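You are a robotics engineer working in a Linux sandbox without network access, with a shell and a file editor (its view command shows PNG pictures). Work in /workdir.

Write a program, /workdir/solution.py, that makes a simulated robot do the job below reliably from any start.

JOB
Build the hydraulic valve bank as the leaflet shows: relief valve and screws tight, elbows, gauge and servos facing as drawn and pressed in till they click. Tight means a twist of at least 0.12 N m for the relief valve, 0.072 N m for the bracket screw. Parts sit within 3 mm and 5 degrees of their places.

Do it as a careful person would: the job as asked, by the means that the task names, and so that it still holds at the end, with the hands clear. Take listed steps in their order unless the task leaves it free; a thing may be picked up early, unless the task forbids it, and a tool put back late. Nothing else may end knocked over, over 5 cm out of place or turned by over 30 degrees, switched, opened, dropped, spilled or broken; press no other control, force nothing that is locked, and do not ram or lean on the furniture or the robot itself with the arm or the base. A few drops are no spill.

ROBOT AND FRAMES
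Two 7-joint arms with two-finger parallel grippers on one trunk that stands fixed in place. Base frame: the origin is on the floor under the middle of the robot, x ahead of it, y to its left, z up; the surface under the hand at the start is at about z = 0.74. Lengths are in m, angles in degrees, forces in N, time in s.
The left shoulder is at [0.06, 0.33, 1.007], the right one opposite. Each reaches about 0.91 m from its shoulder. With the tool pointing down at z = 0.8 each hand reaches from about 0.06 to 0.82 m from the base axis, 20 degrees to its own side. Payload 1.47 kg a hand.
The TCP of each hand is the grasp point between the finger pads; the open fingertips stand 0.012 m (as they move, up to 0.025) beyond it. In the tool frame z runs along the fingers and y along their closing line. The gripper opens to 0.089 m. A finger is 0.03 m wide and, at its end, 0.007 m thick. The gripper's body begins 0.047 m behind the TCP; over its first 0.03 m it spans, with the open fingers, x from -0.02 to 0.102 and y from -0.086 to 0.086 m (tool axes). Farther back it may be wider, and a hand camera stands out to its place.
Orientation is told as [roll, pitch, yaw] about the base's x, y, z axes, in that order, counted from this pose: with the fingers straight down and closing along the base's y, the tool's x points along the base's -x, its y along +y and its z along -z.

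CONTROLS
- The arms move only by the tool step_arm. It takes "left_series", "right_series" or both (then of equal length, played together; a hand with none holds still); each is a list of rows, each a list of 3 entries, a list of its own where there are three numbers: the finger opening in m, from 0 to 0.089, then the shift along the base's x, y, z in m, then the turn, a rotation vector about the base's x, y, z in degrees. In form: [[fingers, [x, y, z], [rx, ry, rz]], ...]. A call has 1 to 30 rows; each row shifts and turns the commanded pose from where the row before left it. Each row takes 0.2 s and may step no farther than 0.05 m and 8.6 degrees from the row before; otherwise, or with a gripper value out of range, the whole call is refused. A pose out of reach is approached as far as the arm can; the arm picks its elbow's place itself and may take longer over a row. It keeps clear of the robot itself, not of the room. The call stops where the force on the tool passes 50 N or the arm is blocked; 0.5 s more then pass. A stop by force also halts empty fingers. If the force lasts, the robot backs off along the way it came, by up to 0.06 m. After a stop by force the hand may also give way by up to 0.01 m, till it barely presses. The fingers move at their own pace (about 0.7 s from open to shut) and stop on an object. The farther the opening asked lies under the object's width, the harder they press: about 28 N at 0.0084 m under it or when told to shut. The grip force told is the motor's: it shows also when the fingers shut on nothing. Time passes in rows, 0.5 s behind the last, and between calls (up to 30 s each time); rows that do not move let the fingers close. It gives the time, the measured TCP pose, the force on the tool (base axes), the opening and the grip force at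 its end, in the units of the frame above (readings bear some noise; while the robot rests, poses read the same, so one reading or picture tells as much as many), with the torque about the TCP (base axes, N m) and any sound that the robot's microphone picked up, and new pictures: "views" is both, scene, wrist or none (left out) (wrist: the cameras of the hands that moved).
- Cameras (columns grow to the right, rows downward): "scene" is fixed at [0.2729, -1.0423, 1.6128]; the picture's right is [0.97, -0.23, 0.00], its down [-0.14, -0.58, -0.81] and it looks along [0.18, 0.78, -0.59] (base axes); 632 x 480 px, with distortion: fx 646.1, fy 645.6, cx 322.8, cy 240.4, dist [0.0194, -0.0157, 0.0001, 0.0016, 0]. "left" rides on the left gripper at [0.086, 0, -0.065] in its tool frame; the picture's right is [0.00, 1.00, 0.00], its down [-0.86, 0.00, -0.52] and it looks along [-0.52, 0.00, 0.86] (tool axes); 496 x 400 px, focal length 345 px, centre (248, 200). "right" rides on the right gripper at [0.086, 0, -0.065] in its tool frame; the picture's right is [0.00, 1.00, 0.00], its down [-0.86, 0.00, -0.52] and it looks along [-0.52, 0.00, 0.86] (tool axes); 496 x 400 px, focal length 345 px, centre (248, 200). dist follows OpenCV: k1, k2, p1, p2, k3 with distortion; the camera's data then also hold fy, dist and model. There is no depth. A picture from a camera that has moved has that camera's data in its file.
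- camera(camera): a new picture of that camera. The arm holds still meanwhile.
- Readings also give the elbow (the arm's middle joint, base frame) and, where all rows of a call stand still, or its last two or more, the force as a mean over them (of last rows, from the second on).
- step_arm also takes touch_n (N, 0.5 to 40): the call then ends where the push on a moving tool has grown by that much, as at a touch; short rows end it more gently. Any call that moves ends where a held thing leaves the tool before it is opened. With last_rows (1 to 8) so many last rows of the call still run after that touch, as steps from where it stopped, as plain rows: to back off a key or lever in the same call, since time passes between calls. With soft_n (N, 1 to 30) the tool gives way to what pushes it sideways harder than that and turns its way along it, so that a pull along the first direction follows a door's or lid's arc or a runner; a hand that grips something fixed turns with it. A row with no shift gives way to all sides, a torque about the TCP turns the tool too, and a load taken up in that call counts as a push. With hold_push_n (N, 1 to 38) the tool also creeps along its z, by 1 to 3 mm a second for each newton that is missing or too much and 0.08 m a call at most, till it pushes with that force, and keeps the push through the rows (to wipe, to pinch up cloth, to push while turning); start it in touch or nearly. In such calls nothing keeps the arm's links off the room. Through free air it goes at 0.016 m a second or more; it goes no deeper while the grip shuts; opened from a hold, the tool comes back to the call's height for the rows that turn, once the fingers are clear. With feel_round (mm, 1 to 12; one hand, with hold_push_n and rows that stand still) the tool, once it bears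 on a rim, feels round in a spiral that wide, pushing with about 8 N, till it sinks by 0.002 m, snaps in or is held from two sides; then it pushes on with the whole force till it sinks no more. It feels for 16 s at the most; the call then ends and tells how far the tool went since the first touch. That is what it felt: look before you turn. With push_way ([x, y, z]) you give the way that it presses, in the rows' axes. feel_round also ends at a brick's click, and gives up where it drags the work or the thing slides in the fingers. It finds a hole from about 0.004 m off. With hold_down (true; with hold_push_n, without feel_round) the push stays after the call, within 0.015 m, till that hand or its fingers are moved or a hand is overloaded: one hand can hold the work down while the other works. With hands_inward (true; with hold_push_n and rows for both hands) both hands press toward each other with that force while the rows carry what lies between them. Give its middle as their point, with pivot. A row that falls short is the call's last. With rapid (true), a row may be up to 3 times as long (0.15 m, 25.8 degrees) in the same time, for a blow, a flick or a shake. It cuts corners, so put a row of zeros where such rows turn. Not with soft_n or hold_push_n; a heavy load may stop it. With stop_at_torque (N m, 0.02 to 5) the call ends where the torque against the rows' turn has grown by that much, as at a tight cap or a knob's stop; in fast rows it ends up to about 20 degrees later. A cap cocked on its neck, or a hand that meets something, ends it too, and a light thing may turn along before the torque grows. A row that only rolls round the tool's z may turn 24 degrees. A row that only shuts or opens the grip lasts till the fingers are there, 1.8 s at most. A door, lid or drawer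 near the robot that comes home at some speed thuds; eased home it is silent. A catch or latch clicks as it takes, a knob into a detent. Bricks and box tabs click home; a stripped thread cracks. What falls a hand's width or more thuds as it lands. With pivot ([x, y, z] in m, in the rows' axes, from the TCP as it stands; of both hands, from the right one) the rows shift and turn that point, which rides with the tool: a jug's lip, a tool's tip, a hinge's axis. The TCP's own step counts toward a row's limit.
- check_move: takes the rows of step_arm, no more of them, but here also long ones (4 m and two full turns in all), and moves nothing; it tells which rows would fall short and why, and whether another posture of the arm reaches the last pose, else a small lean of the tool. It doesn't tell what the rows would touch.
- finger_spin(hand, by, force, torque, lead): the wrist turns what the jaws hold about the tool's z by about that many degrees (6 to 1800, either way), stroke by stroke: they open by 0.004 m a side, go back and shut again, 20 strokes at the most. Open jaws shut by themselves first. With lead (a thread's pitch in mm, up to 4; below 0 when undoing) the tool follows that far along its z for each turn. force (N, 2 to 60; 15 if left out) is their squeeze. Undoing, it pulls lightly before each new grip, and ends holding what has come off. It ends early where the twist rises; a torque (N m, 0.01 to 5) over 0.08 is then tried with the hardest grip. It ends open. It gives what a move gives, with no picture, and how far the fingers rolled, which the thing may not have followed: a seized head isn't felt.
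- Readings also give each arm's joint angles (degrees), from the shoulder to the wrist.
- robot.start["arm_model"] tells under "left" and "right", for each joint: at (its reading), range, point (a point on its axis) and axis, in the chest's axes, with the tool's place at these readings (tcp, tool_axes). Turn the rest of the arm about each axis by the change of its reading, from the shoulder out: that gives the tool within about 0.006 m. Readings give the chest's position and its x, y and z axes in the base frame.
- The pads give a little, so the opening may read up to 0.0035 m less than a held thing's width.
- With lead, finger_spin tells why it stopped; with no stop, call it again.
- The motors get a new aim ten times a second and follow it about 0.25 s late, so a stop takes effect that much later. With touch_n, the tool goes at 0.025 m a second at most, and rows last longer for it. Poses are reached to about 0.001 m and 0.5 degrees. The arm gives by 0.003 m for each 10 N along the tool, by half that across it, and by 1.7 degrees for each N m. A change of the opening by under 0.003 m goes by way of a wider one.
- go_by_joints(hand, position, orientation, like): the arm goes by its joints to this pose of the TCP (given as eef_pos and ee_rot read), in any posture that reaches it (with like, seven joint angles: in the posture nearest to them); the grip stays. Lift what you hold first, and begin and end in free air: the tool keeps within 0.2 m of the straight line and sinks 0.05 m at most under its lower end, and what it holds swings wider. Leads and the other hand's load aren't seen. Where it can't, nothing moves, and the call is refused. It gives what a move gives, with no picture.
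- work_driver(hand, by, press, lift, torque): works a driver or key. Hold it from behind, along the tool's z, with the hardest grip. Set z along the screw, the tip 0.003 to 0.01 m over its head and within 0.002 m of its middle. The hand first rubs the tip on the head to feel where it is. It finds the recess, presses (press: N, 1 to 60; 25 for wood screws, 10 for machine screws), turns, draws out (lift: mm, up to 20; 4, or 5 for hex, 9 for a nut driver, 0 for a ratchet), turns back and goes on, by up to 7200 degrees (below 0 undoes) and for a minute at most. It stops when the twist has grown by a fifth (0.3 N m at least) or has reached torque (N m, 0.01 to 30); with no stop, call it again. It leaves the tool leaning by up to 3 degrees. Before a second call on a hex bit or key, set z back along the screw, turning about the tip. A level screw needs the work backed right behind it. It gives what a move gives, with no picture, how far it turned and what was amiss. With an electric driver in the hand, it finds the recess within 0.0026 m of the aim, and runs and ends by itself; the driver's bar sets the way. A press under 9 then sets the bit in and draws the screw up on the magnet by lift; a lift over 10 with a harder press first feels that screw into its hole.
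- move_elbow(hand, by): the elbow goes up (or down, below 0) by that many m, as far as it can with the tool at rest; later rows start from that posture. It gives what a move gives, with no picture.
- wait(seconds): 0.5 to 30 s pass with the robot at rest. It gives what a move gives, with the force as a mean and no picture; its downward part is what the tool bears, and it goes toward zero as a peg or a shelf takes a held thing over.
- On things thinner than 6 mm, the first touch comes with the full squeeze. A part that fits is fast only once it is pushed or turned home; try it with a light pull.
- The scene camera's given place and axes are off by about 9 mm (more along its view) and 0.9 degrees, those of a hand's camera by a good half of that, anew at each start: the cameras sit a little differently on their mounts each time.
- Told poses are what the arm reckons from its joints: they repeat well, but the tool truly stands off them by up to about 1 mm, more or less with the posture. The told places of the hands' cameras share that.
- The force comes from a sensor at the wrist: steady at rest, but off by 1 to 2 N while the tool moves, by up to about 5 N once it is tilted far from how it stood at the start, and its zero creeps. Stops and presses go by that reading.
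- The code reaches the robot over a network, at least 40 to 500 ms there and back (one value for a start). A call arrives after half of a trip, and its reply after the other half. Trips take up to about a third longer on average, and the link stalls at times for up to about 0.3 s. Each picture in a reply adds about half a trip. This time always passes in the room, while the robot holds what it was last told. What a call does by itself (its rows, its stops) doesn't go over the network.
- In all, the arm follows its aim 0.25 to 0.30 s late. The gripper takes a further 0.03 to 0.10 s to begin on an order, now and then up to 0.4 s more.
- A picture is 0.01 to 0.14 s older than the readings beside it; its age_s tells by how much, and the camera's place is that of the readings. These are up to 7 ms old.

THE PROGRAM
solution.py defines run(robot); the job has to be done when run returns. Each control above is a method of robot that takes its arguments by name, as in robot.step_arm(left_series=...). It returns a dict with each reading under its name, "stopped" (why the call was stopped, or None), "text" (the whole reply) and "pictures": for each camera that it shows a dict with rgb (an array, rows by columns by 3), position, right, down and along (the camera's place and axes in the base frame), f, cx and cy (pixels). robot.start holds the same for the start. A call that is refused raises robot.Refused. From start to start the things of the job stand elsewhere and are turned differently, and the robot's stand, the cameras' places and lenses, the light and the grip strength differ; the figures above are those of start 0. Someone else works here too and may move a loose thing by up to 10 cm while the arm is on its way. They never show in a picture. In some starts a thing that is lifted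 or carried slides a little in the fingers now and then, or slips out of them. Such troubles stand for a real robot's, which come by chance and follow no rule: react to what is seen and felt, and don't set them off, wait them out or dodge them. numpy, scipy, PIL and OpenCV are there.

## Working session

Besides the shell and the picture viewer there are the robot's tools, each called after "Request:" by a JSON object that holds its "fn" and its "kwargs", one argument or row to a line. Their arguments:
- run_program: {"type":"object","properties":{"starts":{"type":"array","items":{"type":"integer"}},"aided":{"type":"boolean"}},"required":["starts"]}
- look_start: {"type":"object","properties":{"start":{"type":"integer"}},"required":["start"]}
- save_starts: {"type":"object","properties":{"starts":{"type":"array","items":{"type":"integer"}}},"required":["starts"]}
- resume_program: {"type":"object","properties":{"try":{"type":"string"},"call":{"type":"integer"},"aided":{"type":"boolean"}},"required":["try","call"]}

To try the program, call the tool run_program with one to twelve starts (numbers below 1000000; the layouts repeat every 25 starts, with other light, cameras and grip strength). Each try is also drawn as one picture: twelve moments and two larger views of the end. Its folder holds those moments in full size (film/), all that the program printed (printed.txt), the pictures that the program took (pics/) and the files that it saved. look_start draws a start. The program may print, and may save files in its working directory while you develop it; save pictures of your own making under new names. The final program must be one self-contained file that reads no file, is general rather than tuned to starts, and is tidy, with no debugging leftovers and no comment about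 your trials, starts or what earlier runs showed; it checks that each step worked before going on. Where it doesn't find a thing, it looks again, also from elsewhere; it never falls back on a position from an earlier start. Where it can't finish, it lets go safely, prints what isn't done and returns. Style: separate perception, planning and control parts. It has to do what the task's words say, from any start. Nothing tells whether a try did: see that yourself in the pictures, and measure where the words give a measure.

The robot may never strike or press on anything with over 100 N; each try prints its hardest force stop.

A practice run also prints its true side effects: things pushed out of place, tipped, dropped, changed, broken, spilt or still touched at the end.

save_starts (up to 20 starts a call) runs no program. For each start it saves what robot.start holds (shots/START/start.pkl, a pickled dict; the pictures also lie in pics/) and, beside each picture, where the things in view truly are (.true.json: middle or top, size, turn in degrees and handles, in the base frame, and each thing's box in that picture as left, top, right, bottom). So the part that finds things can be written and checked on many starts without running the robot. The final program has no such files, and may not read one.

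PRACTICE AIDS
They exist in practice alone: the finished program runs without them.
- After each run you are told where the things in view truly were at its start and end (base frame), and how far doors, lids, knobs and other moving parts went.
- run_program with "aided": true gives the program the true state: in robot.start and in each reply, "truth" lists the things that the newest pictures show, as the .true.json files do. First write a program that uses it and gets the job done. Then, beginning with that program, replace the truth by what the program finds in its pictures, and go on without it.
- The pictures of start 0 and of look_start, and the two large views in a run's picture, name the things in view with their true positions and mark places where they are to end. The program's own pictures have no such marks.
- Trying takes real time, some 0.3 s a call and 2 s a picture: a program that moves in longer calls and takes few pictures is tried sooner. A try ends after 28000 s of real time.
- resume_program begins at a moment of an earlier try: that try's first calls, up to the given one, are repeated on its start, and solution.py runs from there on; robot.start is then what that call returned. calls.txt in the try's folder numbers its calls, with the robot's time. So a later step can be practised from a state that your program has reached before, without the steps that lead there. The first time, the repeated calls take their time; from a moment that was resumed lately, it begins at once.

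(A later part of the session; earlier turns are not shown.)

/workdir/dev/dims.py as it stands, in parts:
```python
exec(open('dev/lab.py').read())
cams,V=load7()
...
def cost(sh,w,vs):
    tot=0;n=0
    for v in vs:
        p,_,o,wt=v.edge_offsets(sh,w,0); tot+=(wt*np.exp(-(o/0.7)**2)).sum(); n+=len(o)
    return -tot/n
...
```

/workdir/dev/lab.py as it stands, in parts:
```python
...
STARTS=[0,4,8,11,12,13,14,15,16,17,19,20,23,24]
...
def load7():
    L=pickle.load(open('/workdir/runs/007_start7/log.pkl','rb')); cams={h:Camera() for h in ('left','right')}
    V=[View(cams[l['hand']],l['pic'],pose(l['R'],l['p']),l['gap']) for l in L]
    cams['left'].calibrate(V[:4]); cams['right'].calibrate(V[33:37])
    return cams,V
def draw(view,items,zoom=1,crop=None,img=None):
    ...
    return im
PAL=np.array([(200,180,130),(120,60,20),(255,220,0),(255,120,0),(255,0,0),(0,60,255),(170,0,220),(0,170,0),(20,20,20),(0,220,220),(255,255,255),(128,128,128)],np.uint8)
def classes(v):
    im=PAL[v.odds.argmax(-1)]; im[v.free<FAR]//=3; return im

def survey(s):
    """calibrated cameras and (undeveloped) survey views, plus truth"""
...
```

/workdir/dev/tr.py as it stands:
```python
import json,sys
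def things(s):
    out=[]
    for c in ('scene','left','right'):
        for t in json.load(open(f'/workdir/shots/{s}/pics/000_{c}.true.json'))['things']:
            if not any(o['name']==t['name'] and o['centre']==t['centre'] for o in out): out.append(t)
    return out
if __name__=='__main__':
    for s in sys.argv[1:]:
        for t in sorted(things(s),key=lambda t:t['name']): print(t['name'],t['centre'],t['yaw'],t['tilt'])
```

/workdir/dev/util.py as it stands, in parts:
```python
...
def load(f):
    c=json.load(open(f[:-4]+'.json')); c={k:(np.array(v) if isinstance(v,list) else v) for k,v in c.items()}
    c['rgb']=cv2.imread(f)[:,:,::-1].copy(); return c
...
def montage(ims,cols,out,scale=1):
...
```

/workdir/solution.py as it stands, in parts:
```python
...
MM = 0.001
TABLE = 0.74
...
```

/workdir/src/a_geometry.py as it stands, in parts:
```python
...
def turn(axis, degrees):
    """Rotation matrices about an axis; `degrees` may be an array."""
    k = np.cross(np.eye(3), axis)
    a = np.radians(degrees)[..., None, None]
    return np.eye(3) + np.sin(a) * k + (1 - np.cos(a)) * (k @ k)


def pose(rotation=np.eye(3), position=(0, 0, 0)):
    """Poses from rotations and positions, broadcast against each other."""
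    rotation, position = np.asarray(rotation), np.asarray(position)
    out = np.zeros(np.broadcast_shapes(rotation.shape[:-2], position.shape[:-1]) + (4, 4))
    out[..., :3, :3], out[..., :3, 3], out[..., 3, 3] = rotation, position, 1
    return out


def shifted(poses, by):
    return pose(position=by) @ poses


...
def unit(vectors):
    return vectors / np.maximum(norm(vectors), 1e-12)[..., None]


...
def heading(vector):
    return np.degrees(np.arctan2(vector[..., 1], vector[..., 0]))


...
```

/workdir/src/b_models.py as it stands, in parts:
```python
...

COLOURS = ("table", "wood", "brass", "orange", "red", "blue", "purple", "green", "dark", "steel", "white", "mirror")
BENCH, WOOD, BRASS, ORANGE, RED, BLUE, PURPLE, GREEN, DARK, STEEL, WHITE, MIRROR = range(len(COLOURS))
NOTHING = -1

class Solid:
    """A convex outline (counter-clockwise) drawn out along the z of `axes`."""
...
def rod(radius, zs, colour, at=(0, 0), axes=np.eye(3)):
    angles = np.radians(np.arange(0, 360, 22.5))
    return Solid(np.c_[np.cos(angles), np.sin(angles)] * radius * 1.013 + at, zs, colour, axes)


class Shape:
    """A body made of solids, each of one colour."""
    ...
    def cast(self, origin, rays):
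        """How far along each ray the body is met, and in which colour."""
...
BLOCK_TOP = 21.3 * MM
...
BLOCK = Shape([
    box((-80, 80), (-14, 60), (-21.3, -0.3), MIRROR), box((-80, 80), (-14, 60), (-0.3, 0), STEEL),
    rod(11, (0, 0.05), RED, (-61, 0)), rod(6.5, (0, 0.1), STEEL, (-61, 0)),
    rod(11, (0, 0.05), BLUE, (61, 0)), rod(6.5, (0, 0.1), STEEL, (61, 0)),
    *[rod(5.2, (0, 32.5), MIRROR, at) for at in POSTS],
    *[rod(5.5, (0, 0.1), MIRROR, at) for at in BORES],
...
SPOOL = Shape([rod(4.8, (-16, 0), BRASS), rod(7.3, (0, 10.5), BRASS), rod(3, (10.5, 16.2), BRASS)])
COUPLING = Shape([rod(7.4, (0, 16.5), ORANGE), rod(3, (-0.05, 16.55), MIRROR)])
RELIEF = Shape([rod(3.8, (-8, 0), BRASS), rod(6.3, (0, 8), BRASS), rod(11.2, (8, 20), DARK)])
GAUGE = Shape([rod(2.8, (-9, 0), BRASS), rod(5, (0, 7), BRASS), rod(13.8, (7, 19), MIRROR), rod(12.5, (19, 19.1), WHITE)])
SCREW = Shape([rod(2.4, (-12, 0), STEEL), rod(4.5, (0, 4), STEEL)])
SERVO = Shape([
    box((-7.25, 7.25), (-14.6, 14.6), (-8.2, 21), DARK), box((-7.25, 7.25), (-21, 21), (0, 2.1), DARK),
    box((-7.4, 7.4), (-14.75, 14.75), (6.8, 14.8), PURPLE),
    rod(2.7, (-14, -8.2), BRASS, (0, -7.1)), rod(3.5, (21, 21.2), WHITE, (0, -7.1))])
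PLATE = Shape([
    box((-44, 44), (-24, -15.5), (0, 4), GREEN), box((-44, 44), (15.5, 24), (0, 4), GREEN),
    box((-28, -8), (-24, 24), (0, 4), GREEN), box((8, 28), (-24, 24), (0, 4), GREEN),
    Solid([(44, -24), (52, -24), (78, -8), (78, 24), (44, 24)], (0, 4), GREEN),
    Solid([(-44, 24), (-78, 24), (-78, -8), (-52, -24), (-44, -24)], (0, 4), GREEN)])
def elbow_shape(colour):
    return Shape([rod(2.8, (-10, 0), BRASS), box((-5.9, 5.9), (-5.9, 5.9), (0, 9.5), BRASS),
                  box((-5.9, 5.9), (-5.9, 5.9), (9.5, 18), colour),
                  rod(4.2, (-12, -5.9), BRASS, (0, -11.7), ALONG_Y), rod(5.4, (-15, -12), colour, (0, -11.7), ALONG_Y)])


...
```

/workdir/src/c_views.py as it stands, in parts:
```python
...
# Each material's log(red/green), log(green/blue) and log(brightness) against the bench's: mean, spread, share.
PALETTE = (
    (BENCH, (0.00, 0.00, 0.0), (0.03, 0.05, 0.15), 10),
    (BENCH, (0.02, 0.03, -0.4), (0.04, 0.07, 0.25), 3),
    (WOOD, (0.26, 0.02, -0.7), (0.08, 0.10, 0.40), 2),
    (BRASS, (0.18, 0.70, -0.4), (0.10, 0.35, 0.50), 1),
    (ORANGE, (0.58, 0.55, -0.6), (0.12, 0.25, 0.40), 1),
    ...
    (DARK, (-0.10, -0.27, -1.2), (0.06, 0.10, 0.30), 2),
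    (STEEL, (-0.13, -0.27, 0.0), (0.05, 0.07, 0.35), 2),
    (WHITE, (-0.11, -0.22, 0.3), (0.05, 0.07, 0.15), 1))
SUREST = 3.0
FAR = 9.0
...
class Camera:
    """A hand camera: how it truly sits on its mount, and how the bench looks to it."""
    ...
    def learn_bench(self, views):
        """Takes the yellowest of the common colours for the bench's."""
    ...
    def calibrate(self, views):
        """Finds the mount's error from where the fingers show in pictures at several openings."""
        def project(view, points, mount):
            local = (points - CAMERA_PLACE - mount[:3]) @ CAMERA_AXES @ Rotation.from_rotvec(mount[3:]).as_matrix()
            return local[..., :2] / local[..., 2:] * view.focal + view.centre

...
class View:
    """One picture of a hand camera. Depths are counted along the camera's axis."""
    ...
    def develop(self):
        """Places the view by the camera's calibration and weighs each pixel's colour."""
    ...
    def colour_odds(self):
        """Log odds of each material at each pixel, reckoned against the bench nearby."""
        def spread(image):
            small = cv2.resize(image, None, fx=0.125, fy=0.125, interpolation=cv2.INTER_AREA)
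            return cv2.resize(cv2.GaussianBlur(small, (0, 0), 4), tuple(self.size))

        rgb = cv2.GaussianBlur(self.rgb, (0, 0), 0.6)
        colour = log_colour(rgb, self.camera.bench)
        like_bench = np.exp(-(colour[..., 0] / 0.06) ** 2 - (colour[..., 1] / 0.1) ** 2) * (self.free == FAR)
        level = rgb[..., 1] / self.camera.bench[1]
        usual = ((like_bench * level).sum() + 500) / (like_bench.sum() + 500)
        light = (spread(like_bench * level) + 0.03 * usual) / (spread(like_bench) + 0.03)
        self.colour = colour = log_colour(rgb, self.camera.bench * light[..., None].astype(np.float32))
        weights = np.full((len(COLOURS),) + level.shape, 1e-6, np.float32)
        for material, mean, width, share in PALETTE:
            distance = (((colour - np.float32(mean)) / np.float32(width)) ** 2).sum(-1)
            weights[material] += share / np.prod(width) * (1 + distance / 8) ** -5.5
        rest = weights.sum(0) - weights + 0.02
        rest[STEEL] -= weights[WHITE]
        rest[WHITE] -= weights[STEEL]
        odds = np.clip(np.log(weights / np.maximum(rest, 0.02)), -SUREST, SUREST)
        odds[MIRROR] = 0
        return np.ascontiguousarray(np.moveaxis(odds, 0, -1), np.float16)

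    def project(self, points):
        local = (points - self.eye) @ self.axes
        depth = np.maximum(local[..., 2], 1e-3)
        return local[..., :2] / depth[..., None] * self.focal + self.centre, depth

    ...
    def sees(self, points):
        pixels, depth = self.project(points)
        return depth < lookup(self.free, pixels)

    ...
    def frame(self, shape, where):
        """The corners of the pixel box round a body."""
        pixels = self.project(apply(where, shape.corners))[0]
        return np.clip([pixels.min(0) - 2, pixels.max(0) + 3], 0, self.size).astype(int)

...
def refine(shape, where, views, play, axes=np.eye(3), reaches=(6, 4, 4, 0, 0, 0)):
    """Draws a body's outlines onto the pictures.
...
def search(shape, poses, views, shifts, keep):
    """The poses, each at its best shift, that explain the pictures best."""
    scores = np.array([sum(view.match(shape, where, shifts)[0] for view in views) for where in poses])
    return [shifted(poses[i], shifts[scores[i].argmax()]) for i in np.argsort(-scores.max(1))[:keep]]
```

View /workdir/tmp/a.png

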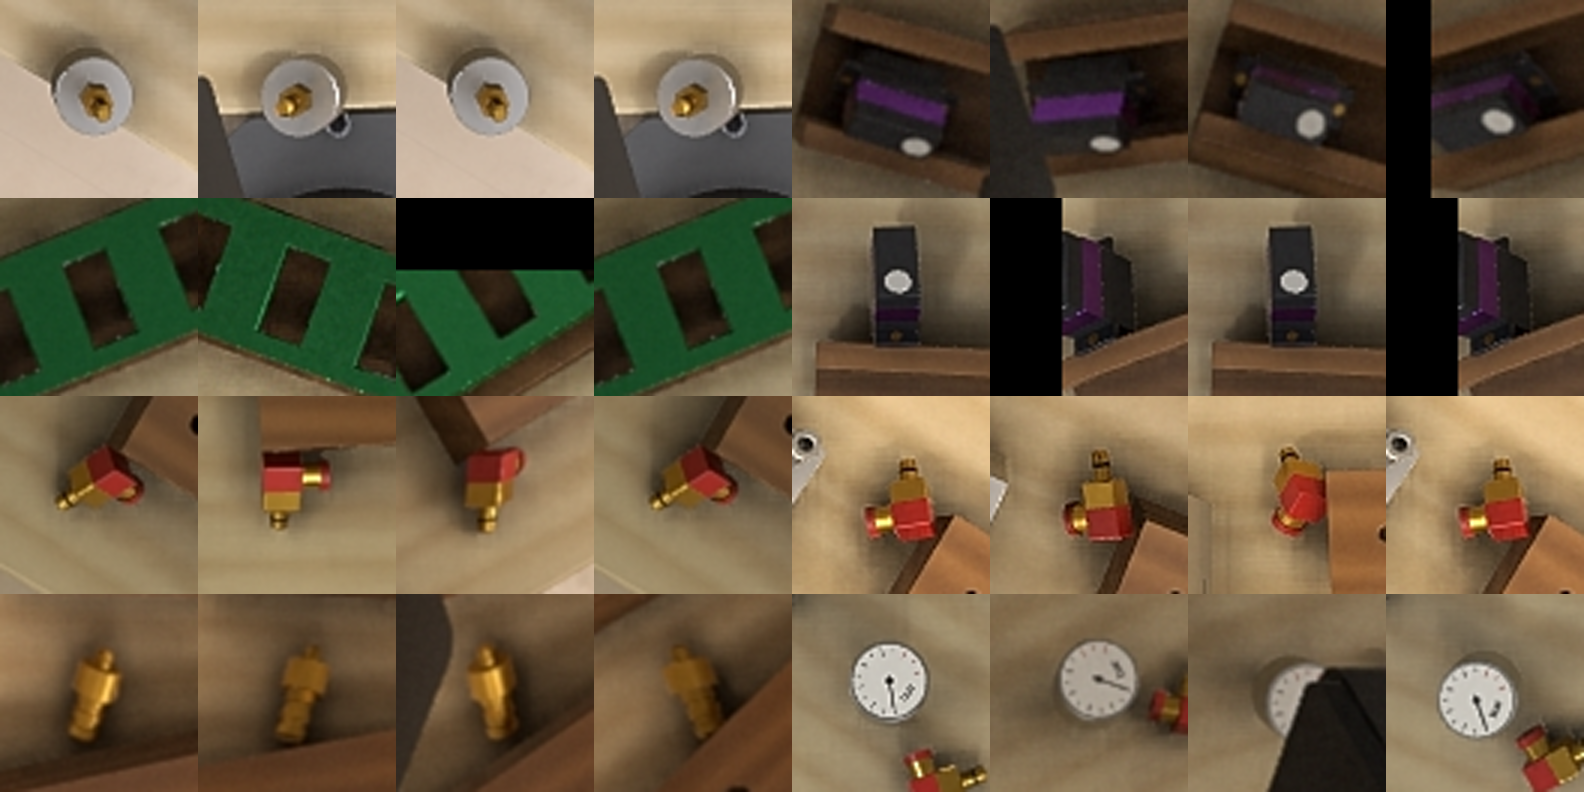

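```bash
cd /workdir; python - <<'E'
s=open('src/b_models.py').read()
s=s.replace('''COLOURS = ("table", "wood", "brass", "orange", "red", "blue", "purple", "green", "dark", "steel", "white", "mirror")
BENCH, WOOD, BRASS, ORANGE, RED, BLUE, PURPLE, GREEN, DARK, STEEL, WHITE, MIRROR = range(len(COLOURS))
NOTHING = -1''','''NOTHING, BENCH, WOOD, BRASS, ORANGE, RED, BLUE, PURPLE, GREEN, DARK, PALE, MIRROR = range(-1, 11)''')
s=s.replace('STEEL','PALE').replace('WHITE','PALE')
s=s.replace('''GAUGE = Shape([rod(2.8, (-9, 0), BRASS), rod(5, (0, 7), BRASS), rod(13.8, (7, 19), MIRROR), rod(12.5, (19, 19.1), PALE)])''',
'''GAUGE = Shape([rod(2.8, (-9, 0), BRASS), rod(5, (0, 7), BRASS), rod(13.6, (6.9, 7), PALE),
               rod(13.8, (7, 19), MIRROR), rod(12.5, (19, 19.1), PALE)])''')
s=s.replace("rod(3.5, (21, 21.2), PALE","rod(4.2, (21, 21.2), PALE")
open('src/b_models.py','w').write(s)
s=open('src/c_views.py').read()
s=s.replace('''    (STEEL, (-0.13, -0.27, 0.0), (0.05, 0.07, 0.35), 2),
    (WHITE, (-0.11, -0.22, 0.3), (0.05, 0.07, 0.15), 1))''','''    (PALE, (-0.13, -0.27, 0.0), (0.05, 0.07, 0.35), 2),
    (PALE, (-0.11, -0.22, 0.3), (0.05, 0.07, 0.15), 1))''')
s=s.replace("(len(COLOURS),)","(MIRROR + 1,)")
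s=s.replace('''        rest = weights.sum(0) - weights + 0.02
        rest[STEEL] -= weights[WHITE]
        rest[WHITE] -= weights[STEEL]
        odds = np.clip(np.log(weights / np.maximum(rest, 0.02)), -SUREST, SUREST)''','''        odds = np.clip(np.log(weights / (weights.sum(0) - weights + 0.02)), -SUREST, SUREST)''')
open('src/c_views.py','w').write(s)
s=open('dev/lab.py').read()
s=s.replace("(0,220,220),(255,255,255),(128,128,128)","(0,220,220),(128,128,128)")
open('dev/lab.py','w').write(s)
E
cat > dev/labels.py <<'E'
exec(open('dev/lab.py').read())
def rests(shape,ups,yaws,floor=0):
    out=[]
    for up in ups:
        R=Rotation.align_vectors([Z],[unit(np.array(up,float))])[0].as_matrix()
        for y in yaws:
            Ry=turn(Z,y)@R; p=-Ry@shape.middle; p[2]=TABLE+floor-(shape.corners@Ry.T)[:,2].min(); out.append(pose(Ry,p))
    return np.array(out)
grid=lambda r,s: np.array([(x,y,0) for x in np.arange(-r,r+1e-9,s) for y in np.arange(-r,r+1e-9,s)])*MM
SH={'valve servo':SERVO,'shaft coupling':COUPLING,'valve spool':SPOOL,'red elbow':elbow_shape(RED),'blue elbow':elbow_shape(BLUE),'relief valve':RELIEF,'pressure gauge':GAUGE,'bracket screw':SCREW,'servo plate':PLATE,'valve block':BLOCK}
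X_=[];Y_=[];S_=[]
def collect(s,vs,T):
    fits=[]
    for t in T:
        if t['name'] not in SH or t['tilt'] not in (0,90): continue
        sh=SH[t['name']]; c=np.array(t['centre'])
        for cam in {v.camera for v in vs}:
            near=[v for v in vs if v.camera is cam and v.sees(c)]
            if not near: continue
            if t['name']=='valve block': w=pose(turn(Z,t['yaw']),c*[1,1,0]+[0,0,TABLE+BLOCK_TOP]-turn(Z,t['yaw'])@[0,.0285,0])
            elif t['name']=='servo plate': w=pose(turn(Z,t['yaw']),c*[1,1,0]+[0,0,0.754])
            elif t['tilt']==90: w=search(sh,shifted(rests(sh,[X,-X],range(0,360,15)),c*[1,1,0]),near[:3],grid(2,2),1)[0]
            else: w=shifted(rests(sh,[Z],[t['yaw']])[0],c*[1,1,0]+[0,0,max(0,c[2]-0.76)*(t['name']=='valve servo')])
            fits.append((cam,sh,refine(sh,w,near,(2,2,0.5,0.5,0.5,5),reaches=(4,0,0))))
    for v in vs:
        lab=np.full(v.free.shape,-1); dep=v.free.copy(); area=np.zeros(v.free.shape,np.uint8)
        for cam,sh,w in fits:
            if cam is not v.camera or not v.sees(w[:3,3]): continue
            (l,t),(r,b)=v.frame(sh,w)
            if r<=l or b<=t: continue
            d,c=v.cast(sh,w,np.mgrid[l:r,t:b].T.astype(float)); m=d<dep[t:b,l:r]
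            lab[t:b,l:r][m]=c[m]; dep[t:b,l:r][m]=d[m]
        for t in T:
            if t['name'] in SH and t['centre'][0]<0.72:
                u,d=v.project(np.array(t['centre']))
                if v.sees(np.array(t['centre'])): cv2.circle(area,tuple(int(x) for x in u),int(0.05*v.focal/d),1,-1)
        k=np.ones((3,3),np.uint8)
        for c in range(BRASS,MIRROR):
            m=cv2.erode((lab==c).astype(np.uint8),k)>0
            px=v.colour[m]; px=px[np.random.permutation(len(px))[:300]]
            X_.append(px);Y_.append(np.full(len(px),c));S_.append(np.full(len(px),s))
        other=(area>0)&(cv2.dilate((dep<FAR).astype(np.uint8),np.ones((7,7),np.uint8))==0)
        px=v.colour[other]; px=px[np.random.permutation(len(px))[:1500]]
        X_.append(px);Y_.append(np.full(len(px),-1));S_.append(np.full(len(px),s))
for s in STARTS:
    cams,V,T=survey(s); collect(s,[v.develop() for h in V for v in V[h]],T)
cams,V=load7()
for h in cams: cams[h].learn_bench([v for v in V if v.camera is cams[h]])
collect(7,[v.develop() for v in V],true_things(7))
np.savez('tmp/labels.npz',X=np.vstack(X_),Y=np.concatenate(Y_),S=np.concatenate(S_))
E
time python dev/labels.py
cat > tmp/t.py <<'E'
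exec(open('dev/lab.py').read())
D=np.load('tmp/labels.npz'); Xc,Yc=D['X'],D['Y']; print(np.unique(Yc,return_counts=True))
ims=[]
for a,b,ra,rb in [(0,1,(-1.3,1.6),(-1.4,1.8)),(0,2,(-1.3,1.6),(-2.6,1)),(1,2,(-1.4,1.8),(-2.6,1))]:
    im=np.full((620,530,3),255,np.uint8); idx=np.concatenate([np.random.permutation(np.where(Yc==c)[0])[:(25000 if c<0 else 4000)] for c in np.unique(Yc)]); np.random.shuffle(idx)
    u=np.clip((Xc[idx,a]-ra[0])/(ra[1]-ra[0])*529,0,529).astype(int); v=np.clip((rb[1]-Xc[idx,b])/(rb[1]-rb[0])*619,0,619).astype(int)
    im[v,u]=PAL[np.where(Yc[idx]<0,1,Yc[idx])]
    for g in np.arange(-2.5,2,0.5):
        cv2.putText(im,str(g),(int((g-ra[0])/(ra[1]-ra[0])*529)-8,612),0,.35,(0,0,0)); cv2.putText(im,str(g),(0,int((rb[1]-g)/(rb[1]-rb[0])*619)+3),0,.35,(0,0,0))
    ims.append(im)
montage(ims,3,'tmp/a.png')
E
python tmp/t.py
```

```text
(array([-1,  2,  3,  4,  5,  6,  7,  8,  9]), array([258000,  34922,  25310,  12407,  12120,  21975,  17713,  40397,  28398]))
real	0m43.281s
user	0m44.099s
sys	0m3.890s
```

View /workdir/tmp/a.png

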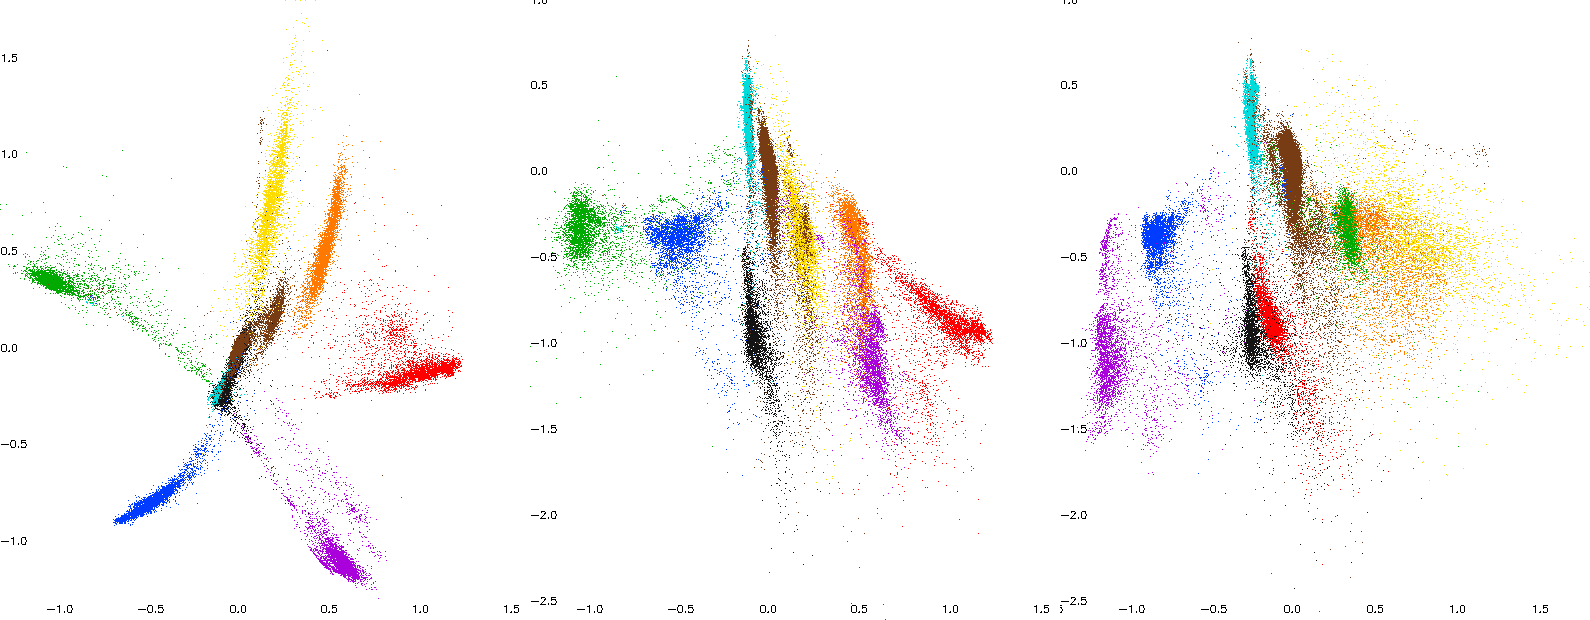

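```bash
cd /workdir; cat > dev/palfit.py <<'E'
exec(open('dev/lab.py').read())
D=np.load('tmp/labels.npz'); Xc,Yc,S=D['X'].astype(float),D['Y'].copy(),D['S']
o=Yc<0
Yc[o&(abs(Xc[:,0]-0.01)<0.075)&(Xc[:,1]>-0.14)&(Xc[:,1]<0.2)]=BENCH
Yc[o&(Xc[:,0]>0.085)&(Xc[:,0]<0.36)&(Xc[:,1]<Xc[:,0]+0.17)&(Xc[:,1]>-0.15)]=WOOD
Yc[(Yc==PALE)&(Xc[:,1]>-0.12)]=-1
names='BENCH WOOD BRASS ORANGE RED BLUE PURPLE GREEN DARK PALE'.split()
K=[2,3,3,2,3,2,2,2,2,2]; share=[12,2,1,1,1,1,1,1,2,2]
rng=np.random.default_rng(0); rows=[]
for c,(k,sh) in enumerate(zip(K,share)):
    idx=np.where(Yc==c)[0]; p=np.where(S[idx]==7,1.0,1.0); x=Xc[rng.choice(idx,8000,p=p/p.sum())]
    ax=np.linalg.svd(x-x.mean(0),full_matrices=False)[2][0]; order=np.argsort(x@ax)
    mu=np.array([x[i].mean(0) for i in np.array_split(order,k)]); sd=np.tile(x.std(0),(k,1)); pi=np.ones(k)/k
    for it in range(60):
        d=(((x[:,None]-mu)/sd)**2).sum(-1); w=pi/sd.prod(1)*(1+d/8)**-5.5; r=w/w.sum(1,keepdims=True); u=r*11/(8+d)
        mu=(u.T@x)/u.sum(0)[:,None]; sd=np.sqrt(np.einsum('nk,nkd->kd',u,(x[:,None]-mu)**2)/r.sum(0)[:,None]+np.array([.012,.02,.08])**2); pi=r.mean(0)
    for m,s,p in zip(mu,sd*1.15,pi): rows.append(f"    ({names[c]}, ({m[0]:.2f}, {m[1]:.2f}, {m[2]:.2f}), ({s[0]:.3f}, {s[1]:.3f}, {s[2]:.2f}), {max(p,0.15)*sh:.1f})")
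txt='PALETTE = (\n'+',\n'.join(rows)+')\n'; print(txt)
s=open('src/c_views.py').read(); a=s.index('PALETTE = ('); b=s.index('SUREST =')
open('src/c_views.py','w').write(s[:a]+txt+s[b:])
exec(txt)
W=np.zeros((len(Xc),10))
for m,mu,sd,sh in PALETTE: W[:,m]+=sh/np.prod(sd)*(1+(((Xc-mu)/sd)**2).sum(1)/8)**-5.5
P=W.argmax(1)
for c in range(10): print(names[c],np.round(np.bincount(P[Yc==c],minlength=10)/(Yc==c).sum(),2),'low',np.mean(W[Yc==c].sum(1)<0.02).round(3))
E
python dev/palfit.py
cat > tmp/t.py <<'E'
exec(open('dev/lab.py').read())
ims=[]
for s,h,i in [(13,'left',1),(4,'right',1),(12,'right',3),(0,'right',2)]:
    cams,V,T=survey(s); v=V[h][i].develop(); ims+=[v.rgb.astype(np.uint8),classes(v)]
montage(ims,4,'tmp/a.png',0.8)
E
python tmp/t.py
```

```text
PALETTE = (
    (BENCH, (0.00, -0.01, 0.07), (0.023, 0.040, 0.13), 10.5),
    (BENCH, (0.03, 0.03, -0.19), (0.023, 0.038, 0.25), 1.8),
    (WOOD, (0.14, 0.08, -0.43), (0.037, 0.076, 0.33), 0.5),
    (WOOD, (0.20, 0.15, -0.39), (0.033, 0.062, 0.17), 0.9),
    (WOOD, (0.22, 0.24, -0.92), (0.039, 0.074, 0.34), 0.6),
    (BRASS, (0.09, 0.35, -0.02), (0.062, 0.194, 0.30), 0.2),
    (BRASS, (0.18, 0.68, -0.36), (0.034, 0.148, 0.21), 0.5),
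    (BRASS, (0.25, 0.99, -0.53), (0.041, 0.209, 0.25), 0.3),
    (ORANGE, (0.54, 0.70, -0.65), (0.033, 0.128, 0.25), 0.4),
    (ORANGE, (0.45, 0.42, -0.36), (0.044, 0.112, 0.22), 0.6),
    (RED, (0.80, -0.18, -0.68), (0.135, 0.044, 0.17), 0.3),
    (RED, (1.05, -0.11, -0.90), (0.104, 0.046, 0.12), 0.6),
    (RED, (0.82, 0.10, -1.23), (0.158, 0.109, 0.31), 0.2),
    (BLUE, (-0.16, -0.45, -0.55), (0.133, 0.267, 0.53), 0.1),
    (BLUE, (-0.48, -0.80, -0.40), (0.091, 0.061, 0.15), 0.9),
    (PURPLE, (0.58, -1.11, -1.04), (0.060, 0.060, 0.27), 0.8),
    (PURPLE, (0.41, -0.80, -0.88), (0.176, 0.227, 0.49), 0.2),
    (GREEN, (-0.54, 0.18, -0.31), (0.239, 0.195, 0.29), 0.2),
    (GREEN, (-1.01, 0.35, -0.33), (0.072, 0.043, 0.15), 0.8),
    (DARK, (0.02, -0.07, -1.13), (0.055, 0.164, 0.29), 0.6),
    (DARK, (-0.08, -0.24, -0.90), (0.030, 0.045, 0.20), 1.4),
    (PALE, (-0.10, -0.24, 0.29), (0.020, 0.033, 0.20), 1.9),
    (PALE, (-0.07, -0.17, -0.27), (0.028, 0.041, 0.33), 0.3))

BENCH [1. 0. 0. 0. 0. 0. 0. 0. 0. 0.] low 0.0
WOOD [0.01 0.98 0.   0.   0.   0.   0.   0.   0.   0.  ] low 0.0
BRASS [0.03 0.03 0.93 0.01 0.   0.   0.   0.   0.   0.  ] low 0.001
ORANGE [0.   0.02 0.   0.98 0.   0.   0.   0.   0.   0.  ] low 0.001
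RED [0.   0.01 0.   0.01 0.99 0.   0.   0.   0.   0.  ] low 0.001
BLUE [0.02 0.   0.   0.   0.   0.94 0.   0.   0.01 0.01] low 0.0
PURPLE [0.   0.   0.   0.   0.   0.01 0.98 0.   0.   0.  ] low 0.0
GREEN [0.   0.   0.   0.   0.   0.   0.   0.99 0.   0.01] low 0.003
DARK [0.01 0.01 0.   0.   0.   0.   0.01 0.   0.95 0.01] low 0.0
PALE [0.   0.   0.   0.   0.   0.   0.   0.   0.01 0.99] low 0.0
```

View /workdir/tmp/a.png

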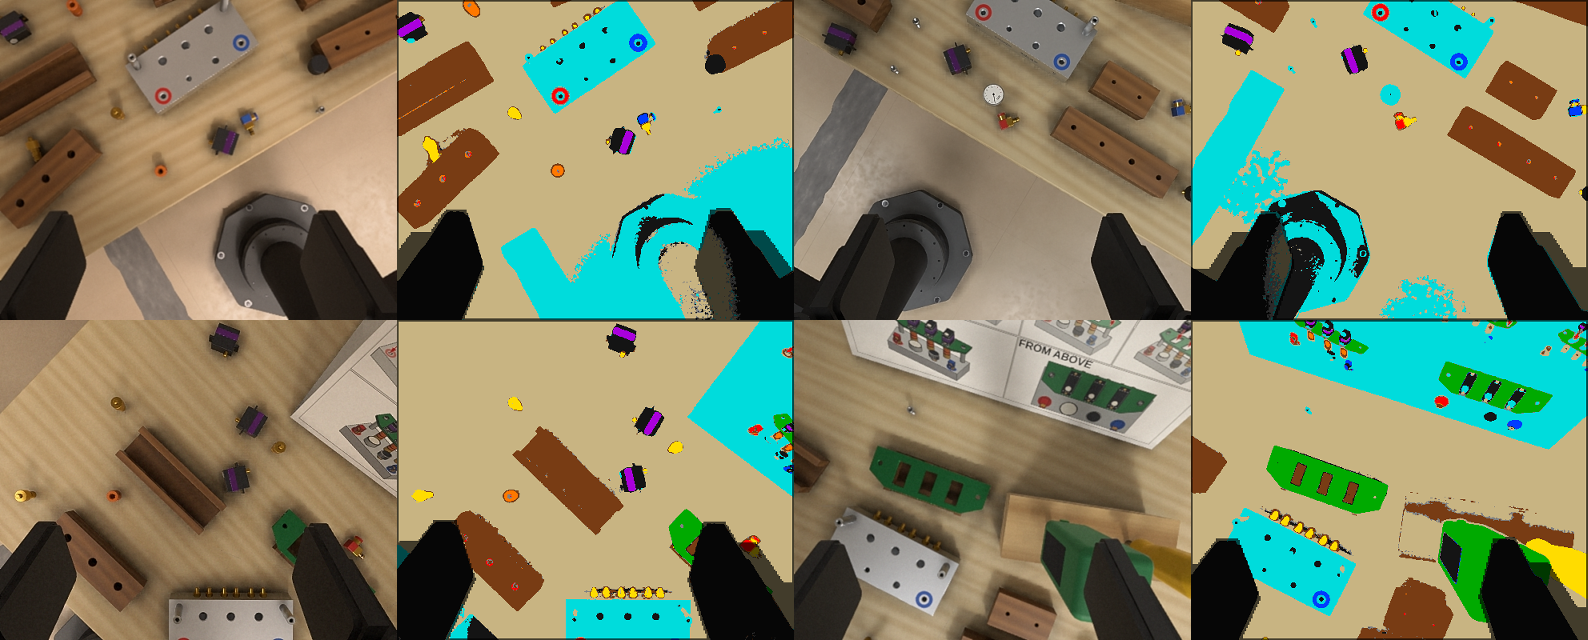

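```bash
cd /workdir; cat > tmp/t.py <<'E'
exec(open('dev/lab.py').read())
L=pickle.load(open('runs/018_start7/log.pkl','rb')); print(len(L),L[0].keys() if isinstance(L[0],dict) else type(L[0]))
ims=[]
for l in L:
    p=l['pic'] if 'pic' in l else l; rgb=p['rgb']
    ims.append(rgb if rgb.ndim==3 else cv2.imdecode(rgb,1)); print(np.round(p['position'],3),np.round(p['along'],2))
montage(ims[:8],4,'tmp/a.png',0.8)
E
python tmp/t.py
```

```text
9 dict_keys(['tag', 'hand', 'p', 'R', 'gap', 'q', 'pic'])
[ 0.36 -0.12  1.19] [ 0.52 -0.   -0.86]
[ 0.36 -0.12  1.19] [ 0.52 -0.   -0.86]
[ 0.51 -0.26  1.12] [ 0.66  0.   -0.75]
[ 0.42 -0.26  0.99] [ 0.95  0.   -0.33]
[ 0.42 -0.11  0.8 ] [ 0.85 -0.49  0.19]
[ 0.47 -0.14  0.77] [ 0.85 -0.49  0.18]
[0.53 0.   0.87] [ 0.5  -0.86  0.02]
[ 0.64 -0.02  1.11] [ 0.12 -0.79 -0.6 ]
[ 0.71 -0.08  1.13] [-0.19 -0.65 -0.73]
```

View /workdir/tmp/a.png

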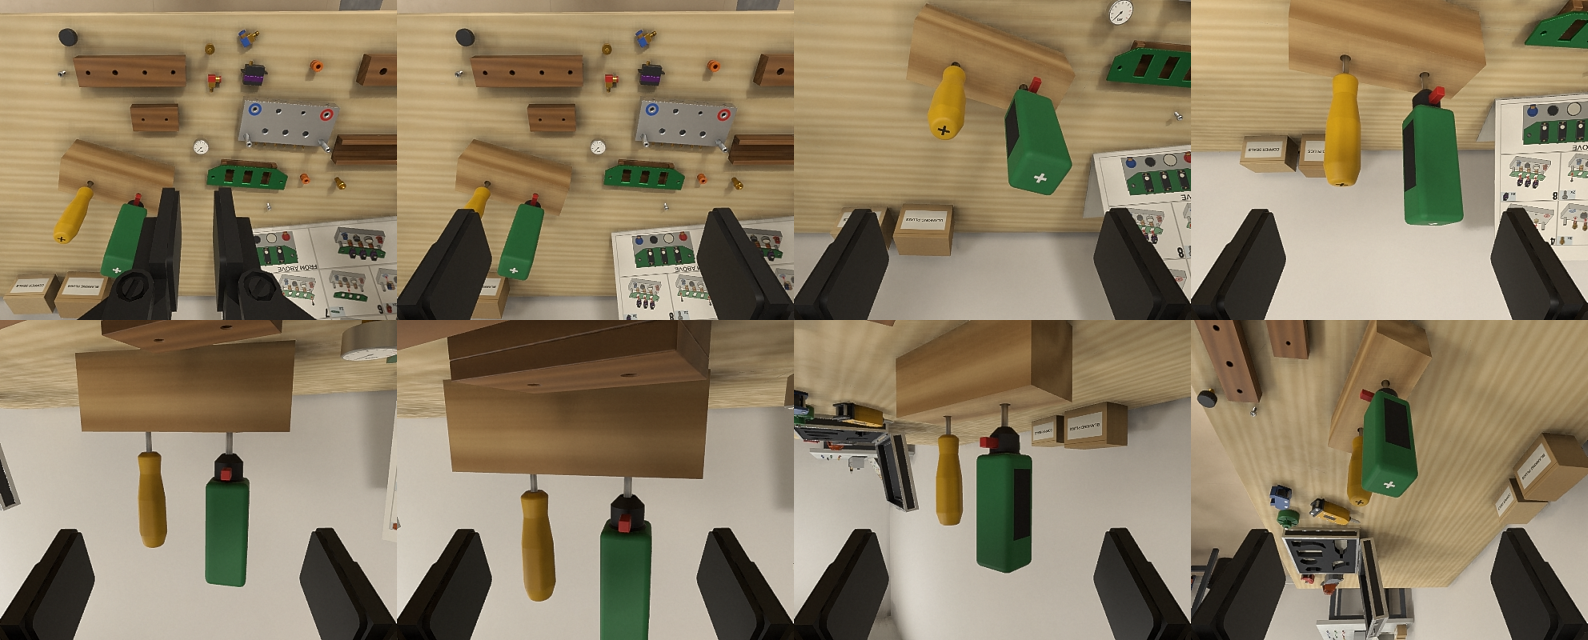

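```bash
cd /workdir; cat > dev/dims2.py <<'E'
src=open('dev/dims.py').read(); exec(src[:src.index('F={')])
def fit(name,f,a,w,vs,play,crop,zoom):
    a=np.array(a,float); sh=f(a); w=refine(sh,w,vs,play); c0=cost(sh,w,vs)
    for it in range(3):
        for i in range(len(a)):
            ds=np.array([-1,-.6,-.3,0,.3,.6,1])*[3 if name=='stand' else 1,1 if name=='stand' else .5,.5][it]
            cs=[cost(f(a+d*np.eye(len(a))[i]),w,vs) for d in ds]; a[i]+=ds[np.argmin(cs)]
        sh=f(a); w=refine(sh,w,vs,play,reaches=(0,0))
    print(name,a,c0,cost(sh,w,vs),w[:3,3]*1000,heading(w[:3,0]))
    return [draw(v,[(sh,w)],1) for v in vs]
ims=[]
def block(a): return Shape([box((-a[0],a[0]),(a[1],a[2]),(-21.3,-0.3),MIRROR),box((-a[0],a[0]),(a[1],a[2]),(-0.3,0),PALE),
    rod(a[3],(0,.05),RED,(-a[4],0)),rod(a[5],(0,.1),PALE,(-a[4],0)),rod(a[3],(0,.05),BLUE,(a[4],0)),rod(a[5],(0,.1),PALE,(a[4],0)),
    *[rod(a[6],(0,a[7]),MIRROR,(s*a[8],a[9])) for s in (-1,1)],*[rod(a[10],(0,.1),DARK,(s*a[11],a[12])) for s in (-1,0,1)],
    rod(a[13],(0,.1),DARK,(a[14],a[20])),rod(a[15],(0,.1),DARK,(-a[14],a[20])),*[rod(a[15],(0,.15),DARK,(s*a[4],0)) for s in (-1,1)],
    *[rod(a[16],(a[2],a[17]),BRASS,(k*a[18],a[19]),ALONG_Y) for k in np.arange(-2.5,3)]])
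t=[t for t in T if t['name']=='valve block'][0]; c=np.array(t['centre'])
w=pose(turn(Z,t['yaw']),c*[1,1,0]+[0,0,TABLE+BLOCK_TOP]-turn(Z,t['yaw'])@[0,.0285,0])
ims+=fit('block',block,[80,-14,60,11,61,6.5,5.2,32.5,67,50,5.5,36,38,4.5,21,3.6,3,71,18,11,0],w,[V[i] for i in range(15,24)],(3,3,.5,.3,.3,3),0,0)[::3]
def plate(a):
    W,H=a[0],a[1]
    return Shape([box((-a[2],a[2]),(-W,-H+a[7]),(0,4),GREEN),box((-a[2],a[2]),(H+a[7],W),(0,4),GREEN),box((-72+a[2],-a[3]),(-W,W),(0,4),GREEN),box((a[3],72-a[2]),(-W,W),(0,4),GREEN),
     Solid([(a[2],-W),(a[4],-W),(a[5],a[6]),(a[5],W),(a[2],W)],(0,4),GREEN),Solid([(-a[2],W),(-a[5],W),(-a[5],a[6]),(-a[4],-W),(-a[2],-W)],(0,4),GREEN),
     *[rod(a[8],(4,4.1),MIRROR,(s*a[9],a[10])) for s in (-1,1)]])
t=[t for t in T if t['name']=='servo plate'][0]; c=np.array(t['centre'])
ims+=fit('plate',plate,[24,15.5,44,8,52,78,-8,0,2.7,67,4.3],pose(turn(Z,t['yaw']),c*[1,1,0]+[0,0,.754]),[V[i] for i in (24,25,26)],(3,3,1,.5,.5,3),0,0)[:2]
L=pickle.load(open('runs/018_start7/log.pkl','rb')); cam=Camera(); VV=[View(cam,l['pic'],pose(l['R'],l['p']),l['gap']) for l in L]
cam.calibrate(VV[:2]); cam.learn_bench(VV[:3]); [v.develop() for v in VV]
def stand(a): return Shape([box((a[0],a[1]),(-a[2],a[2]),(0,a[3]),MIRROR),rod(a[4],(a[5],a[6]),BRASS),rod(a[7],(a[6],a[8]),BRASS),rod(a[13],(a[8],196),BRASS),box((a[9]-a[10],a[9]+a[10]),(-a[11],a[11]),(a[12],225.5),GREEN)])
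sh=stand([-45,130,30,70,12,88,125,15,180,85,20,20,110,12])
P=np.array([pose(turn(Z,y),(0.70,-0.27,TABLE)) for y in range(50,130,5)])
w=search(sh,P,VV[1:4],grid(60,4),1)[0]
ims+=fit('stand',stand,[-45,130,30,70,12,88,125,15,180,85,20,20,110,12],w,VV[1:],(8,8,1,.5,.5,8),0,0)[1::2]
montage(ims,3,'tmp/a.png')
E
python dev/dims2.py
```

```text
block [ 80.   -14.    60.45  10.85  61.     6.35   5.05  31.4   67.15  50.15   5.35  35.85  37.85   4.5   21.     3.6    2.85  70.5   17.5   11.45   0.  ] -1.6187808241408705 -1.7185207760840058 [535.91  38.78 761.01] -94.94973417660464
plate [23.4  16.35 44.6   8.15 51.85 77.25 -8.9  -0.45  3.3  66.7   4.  ] -1.1160759994194773 -1.5780593325617251 [672.15 -21.02 753.7 ] -95.21275979031905
stand [-47.5  128.    30.    70.15  11.85  87.4  125.9   13.7  183.1   82.6   18.2   20.3  113.15   8.25] -0.5465707546607187 -0.7051102987105804 [ 648.78 -302.47  740.19] 71.99299950930002
```

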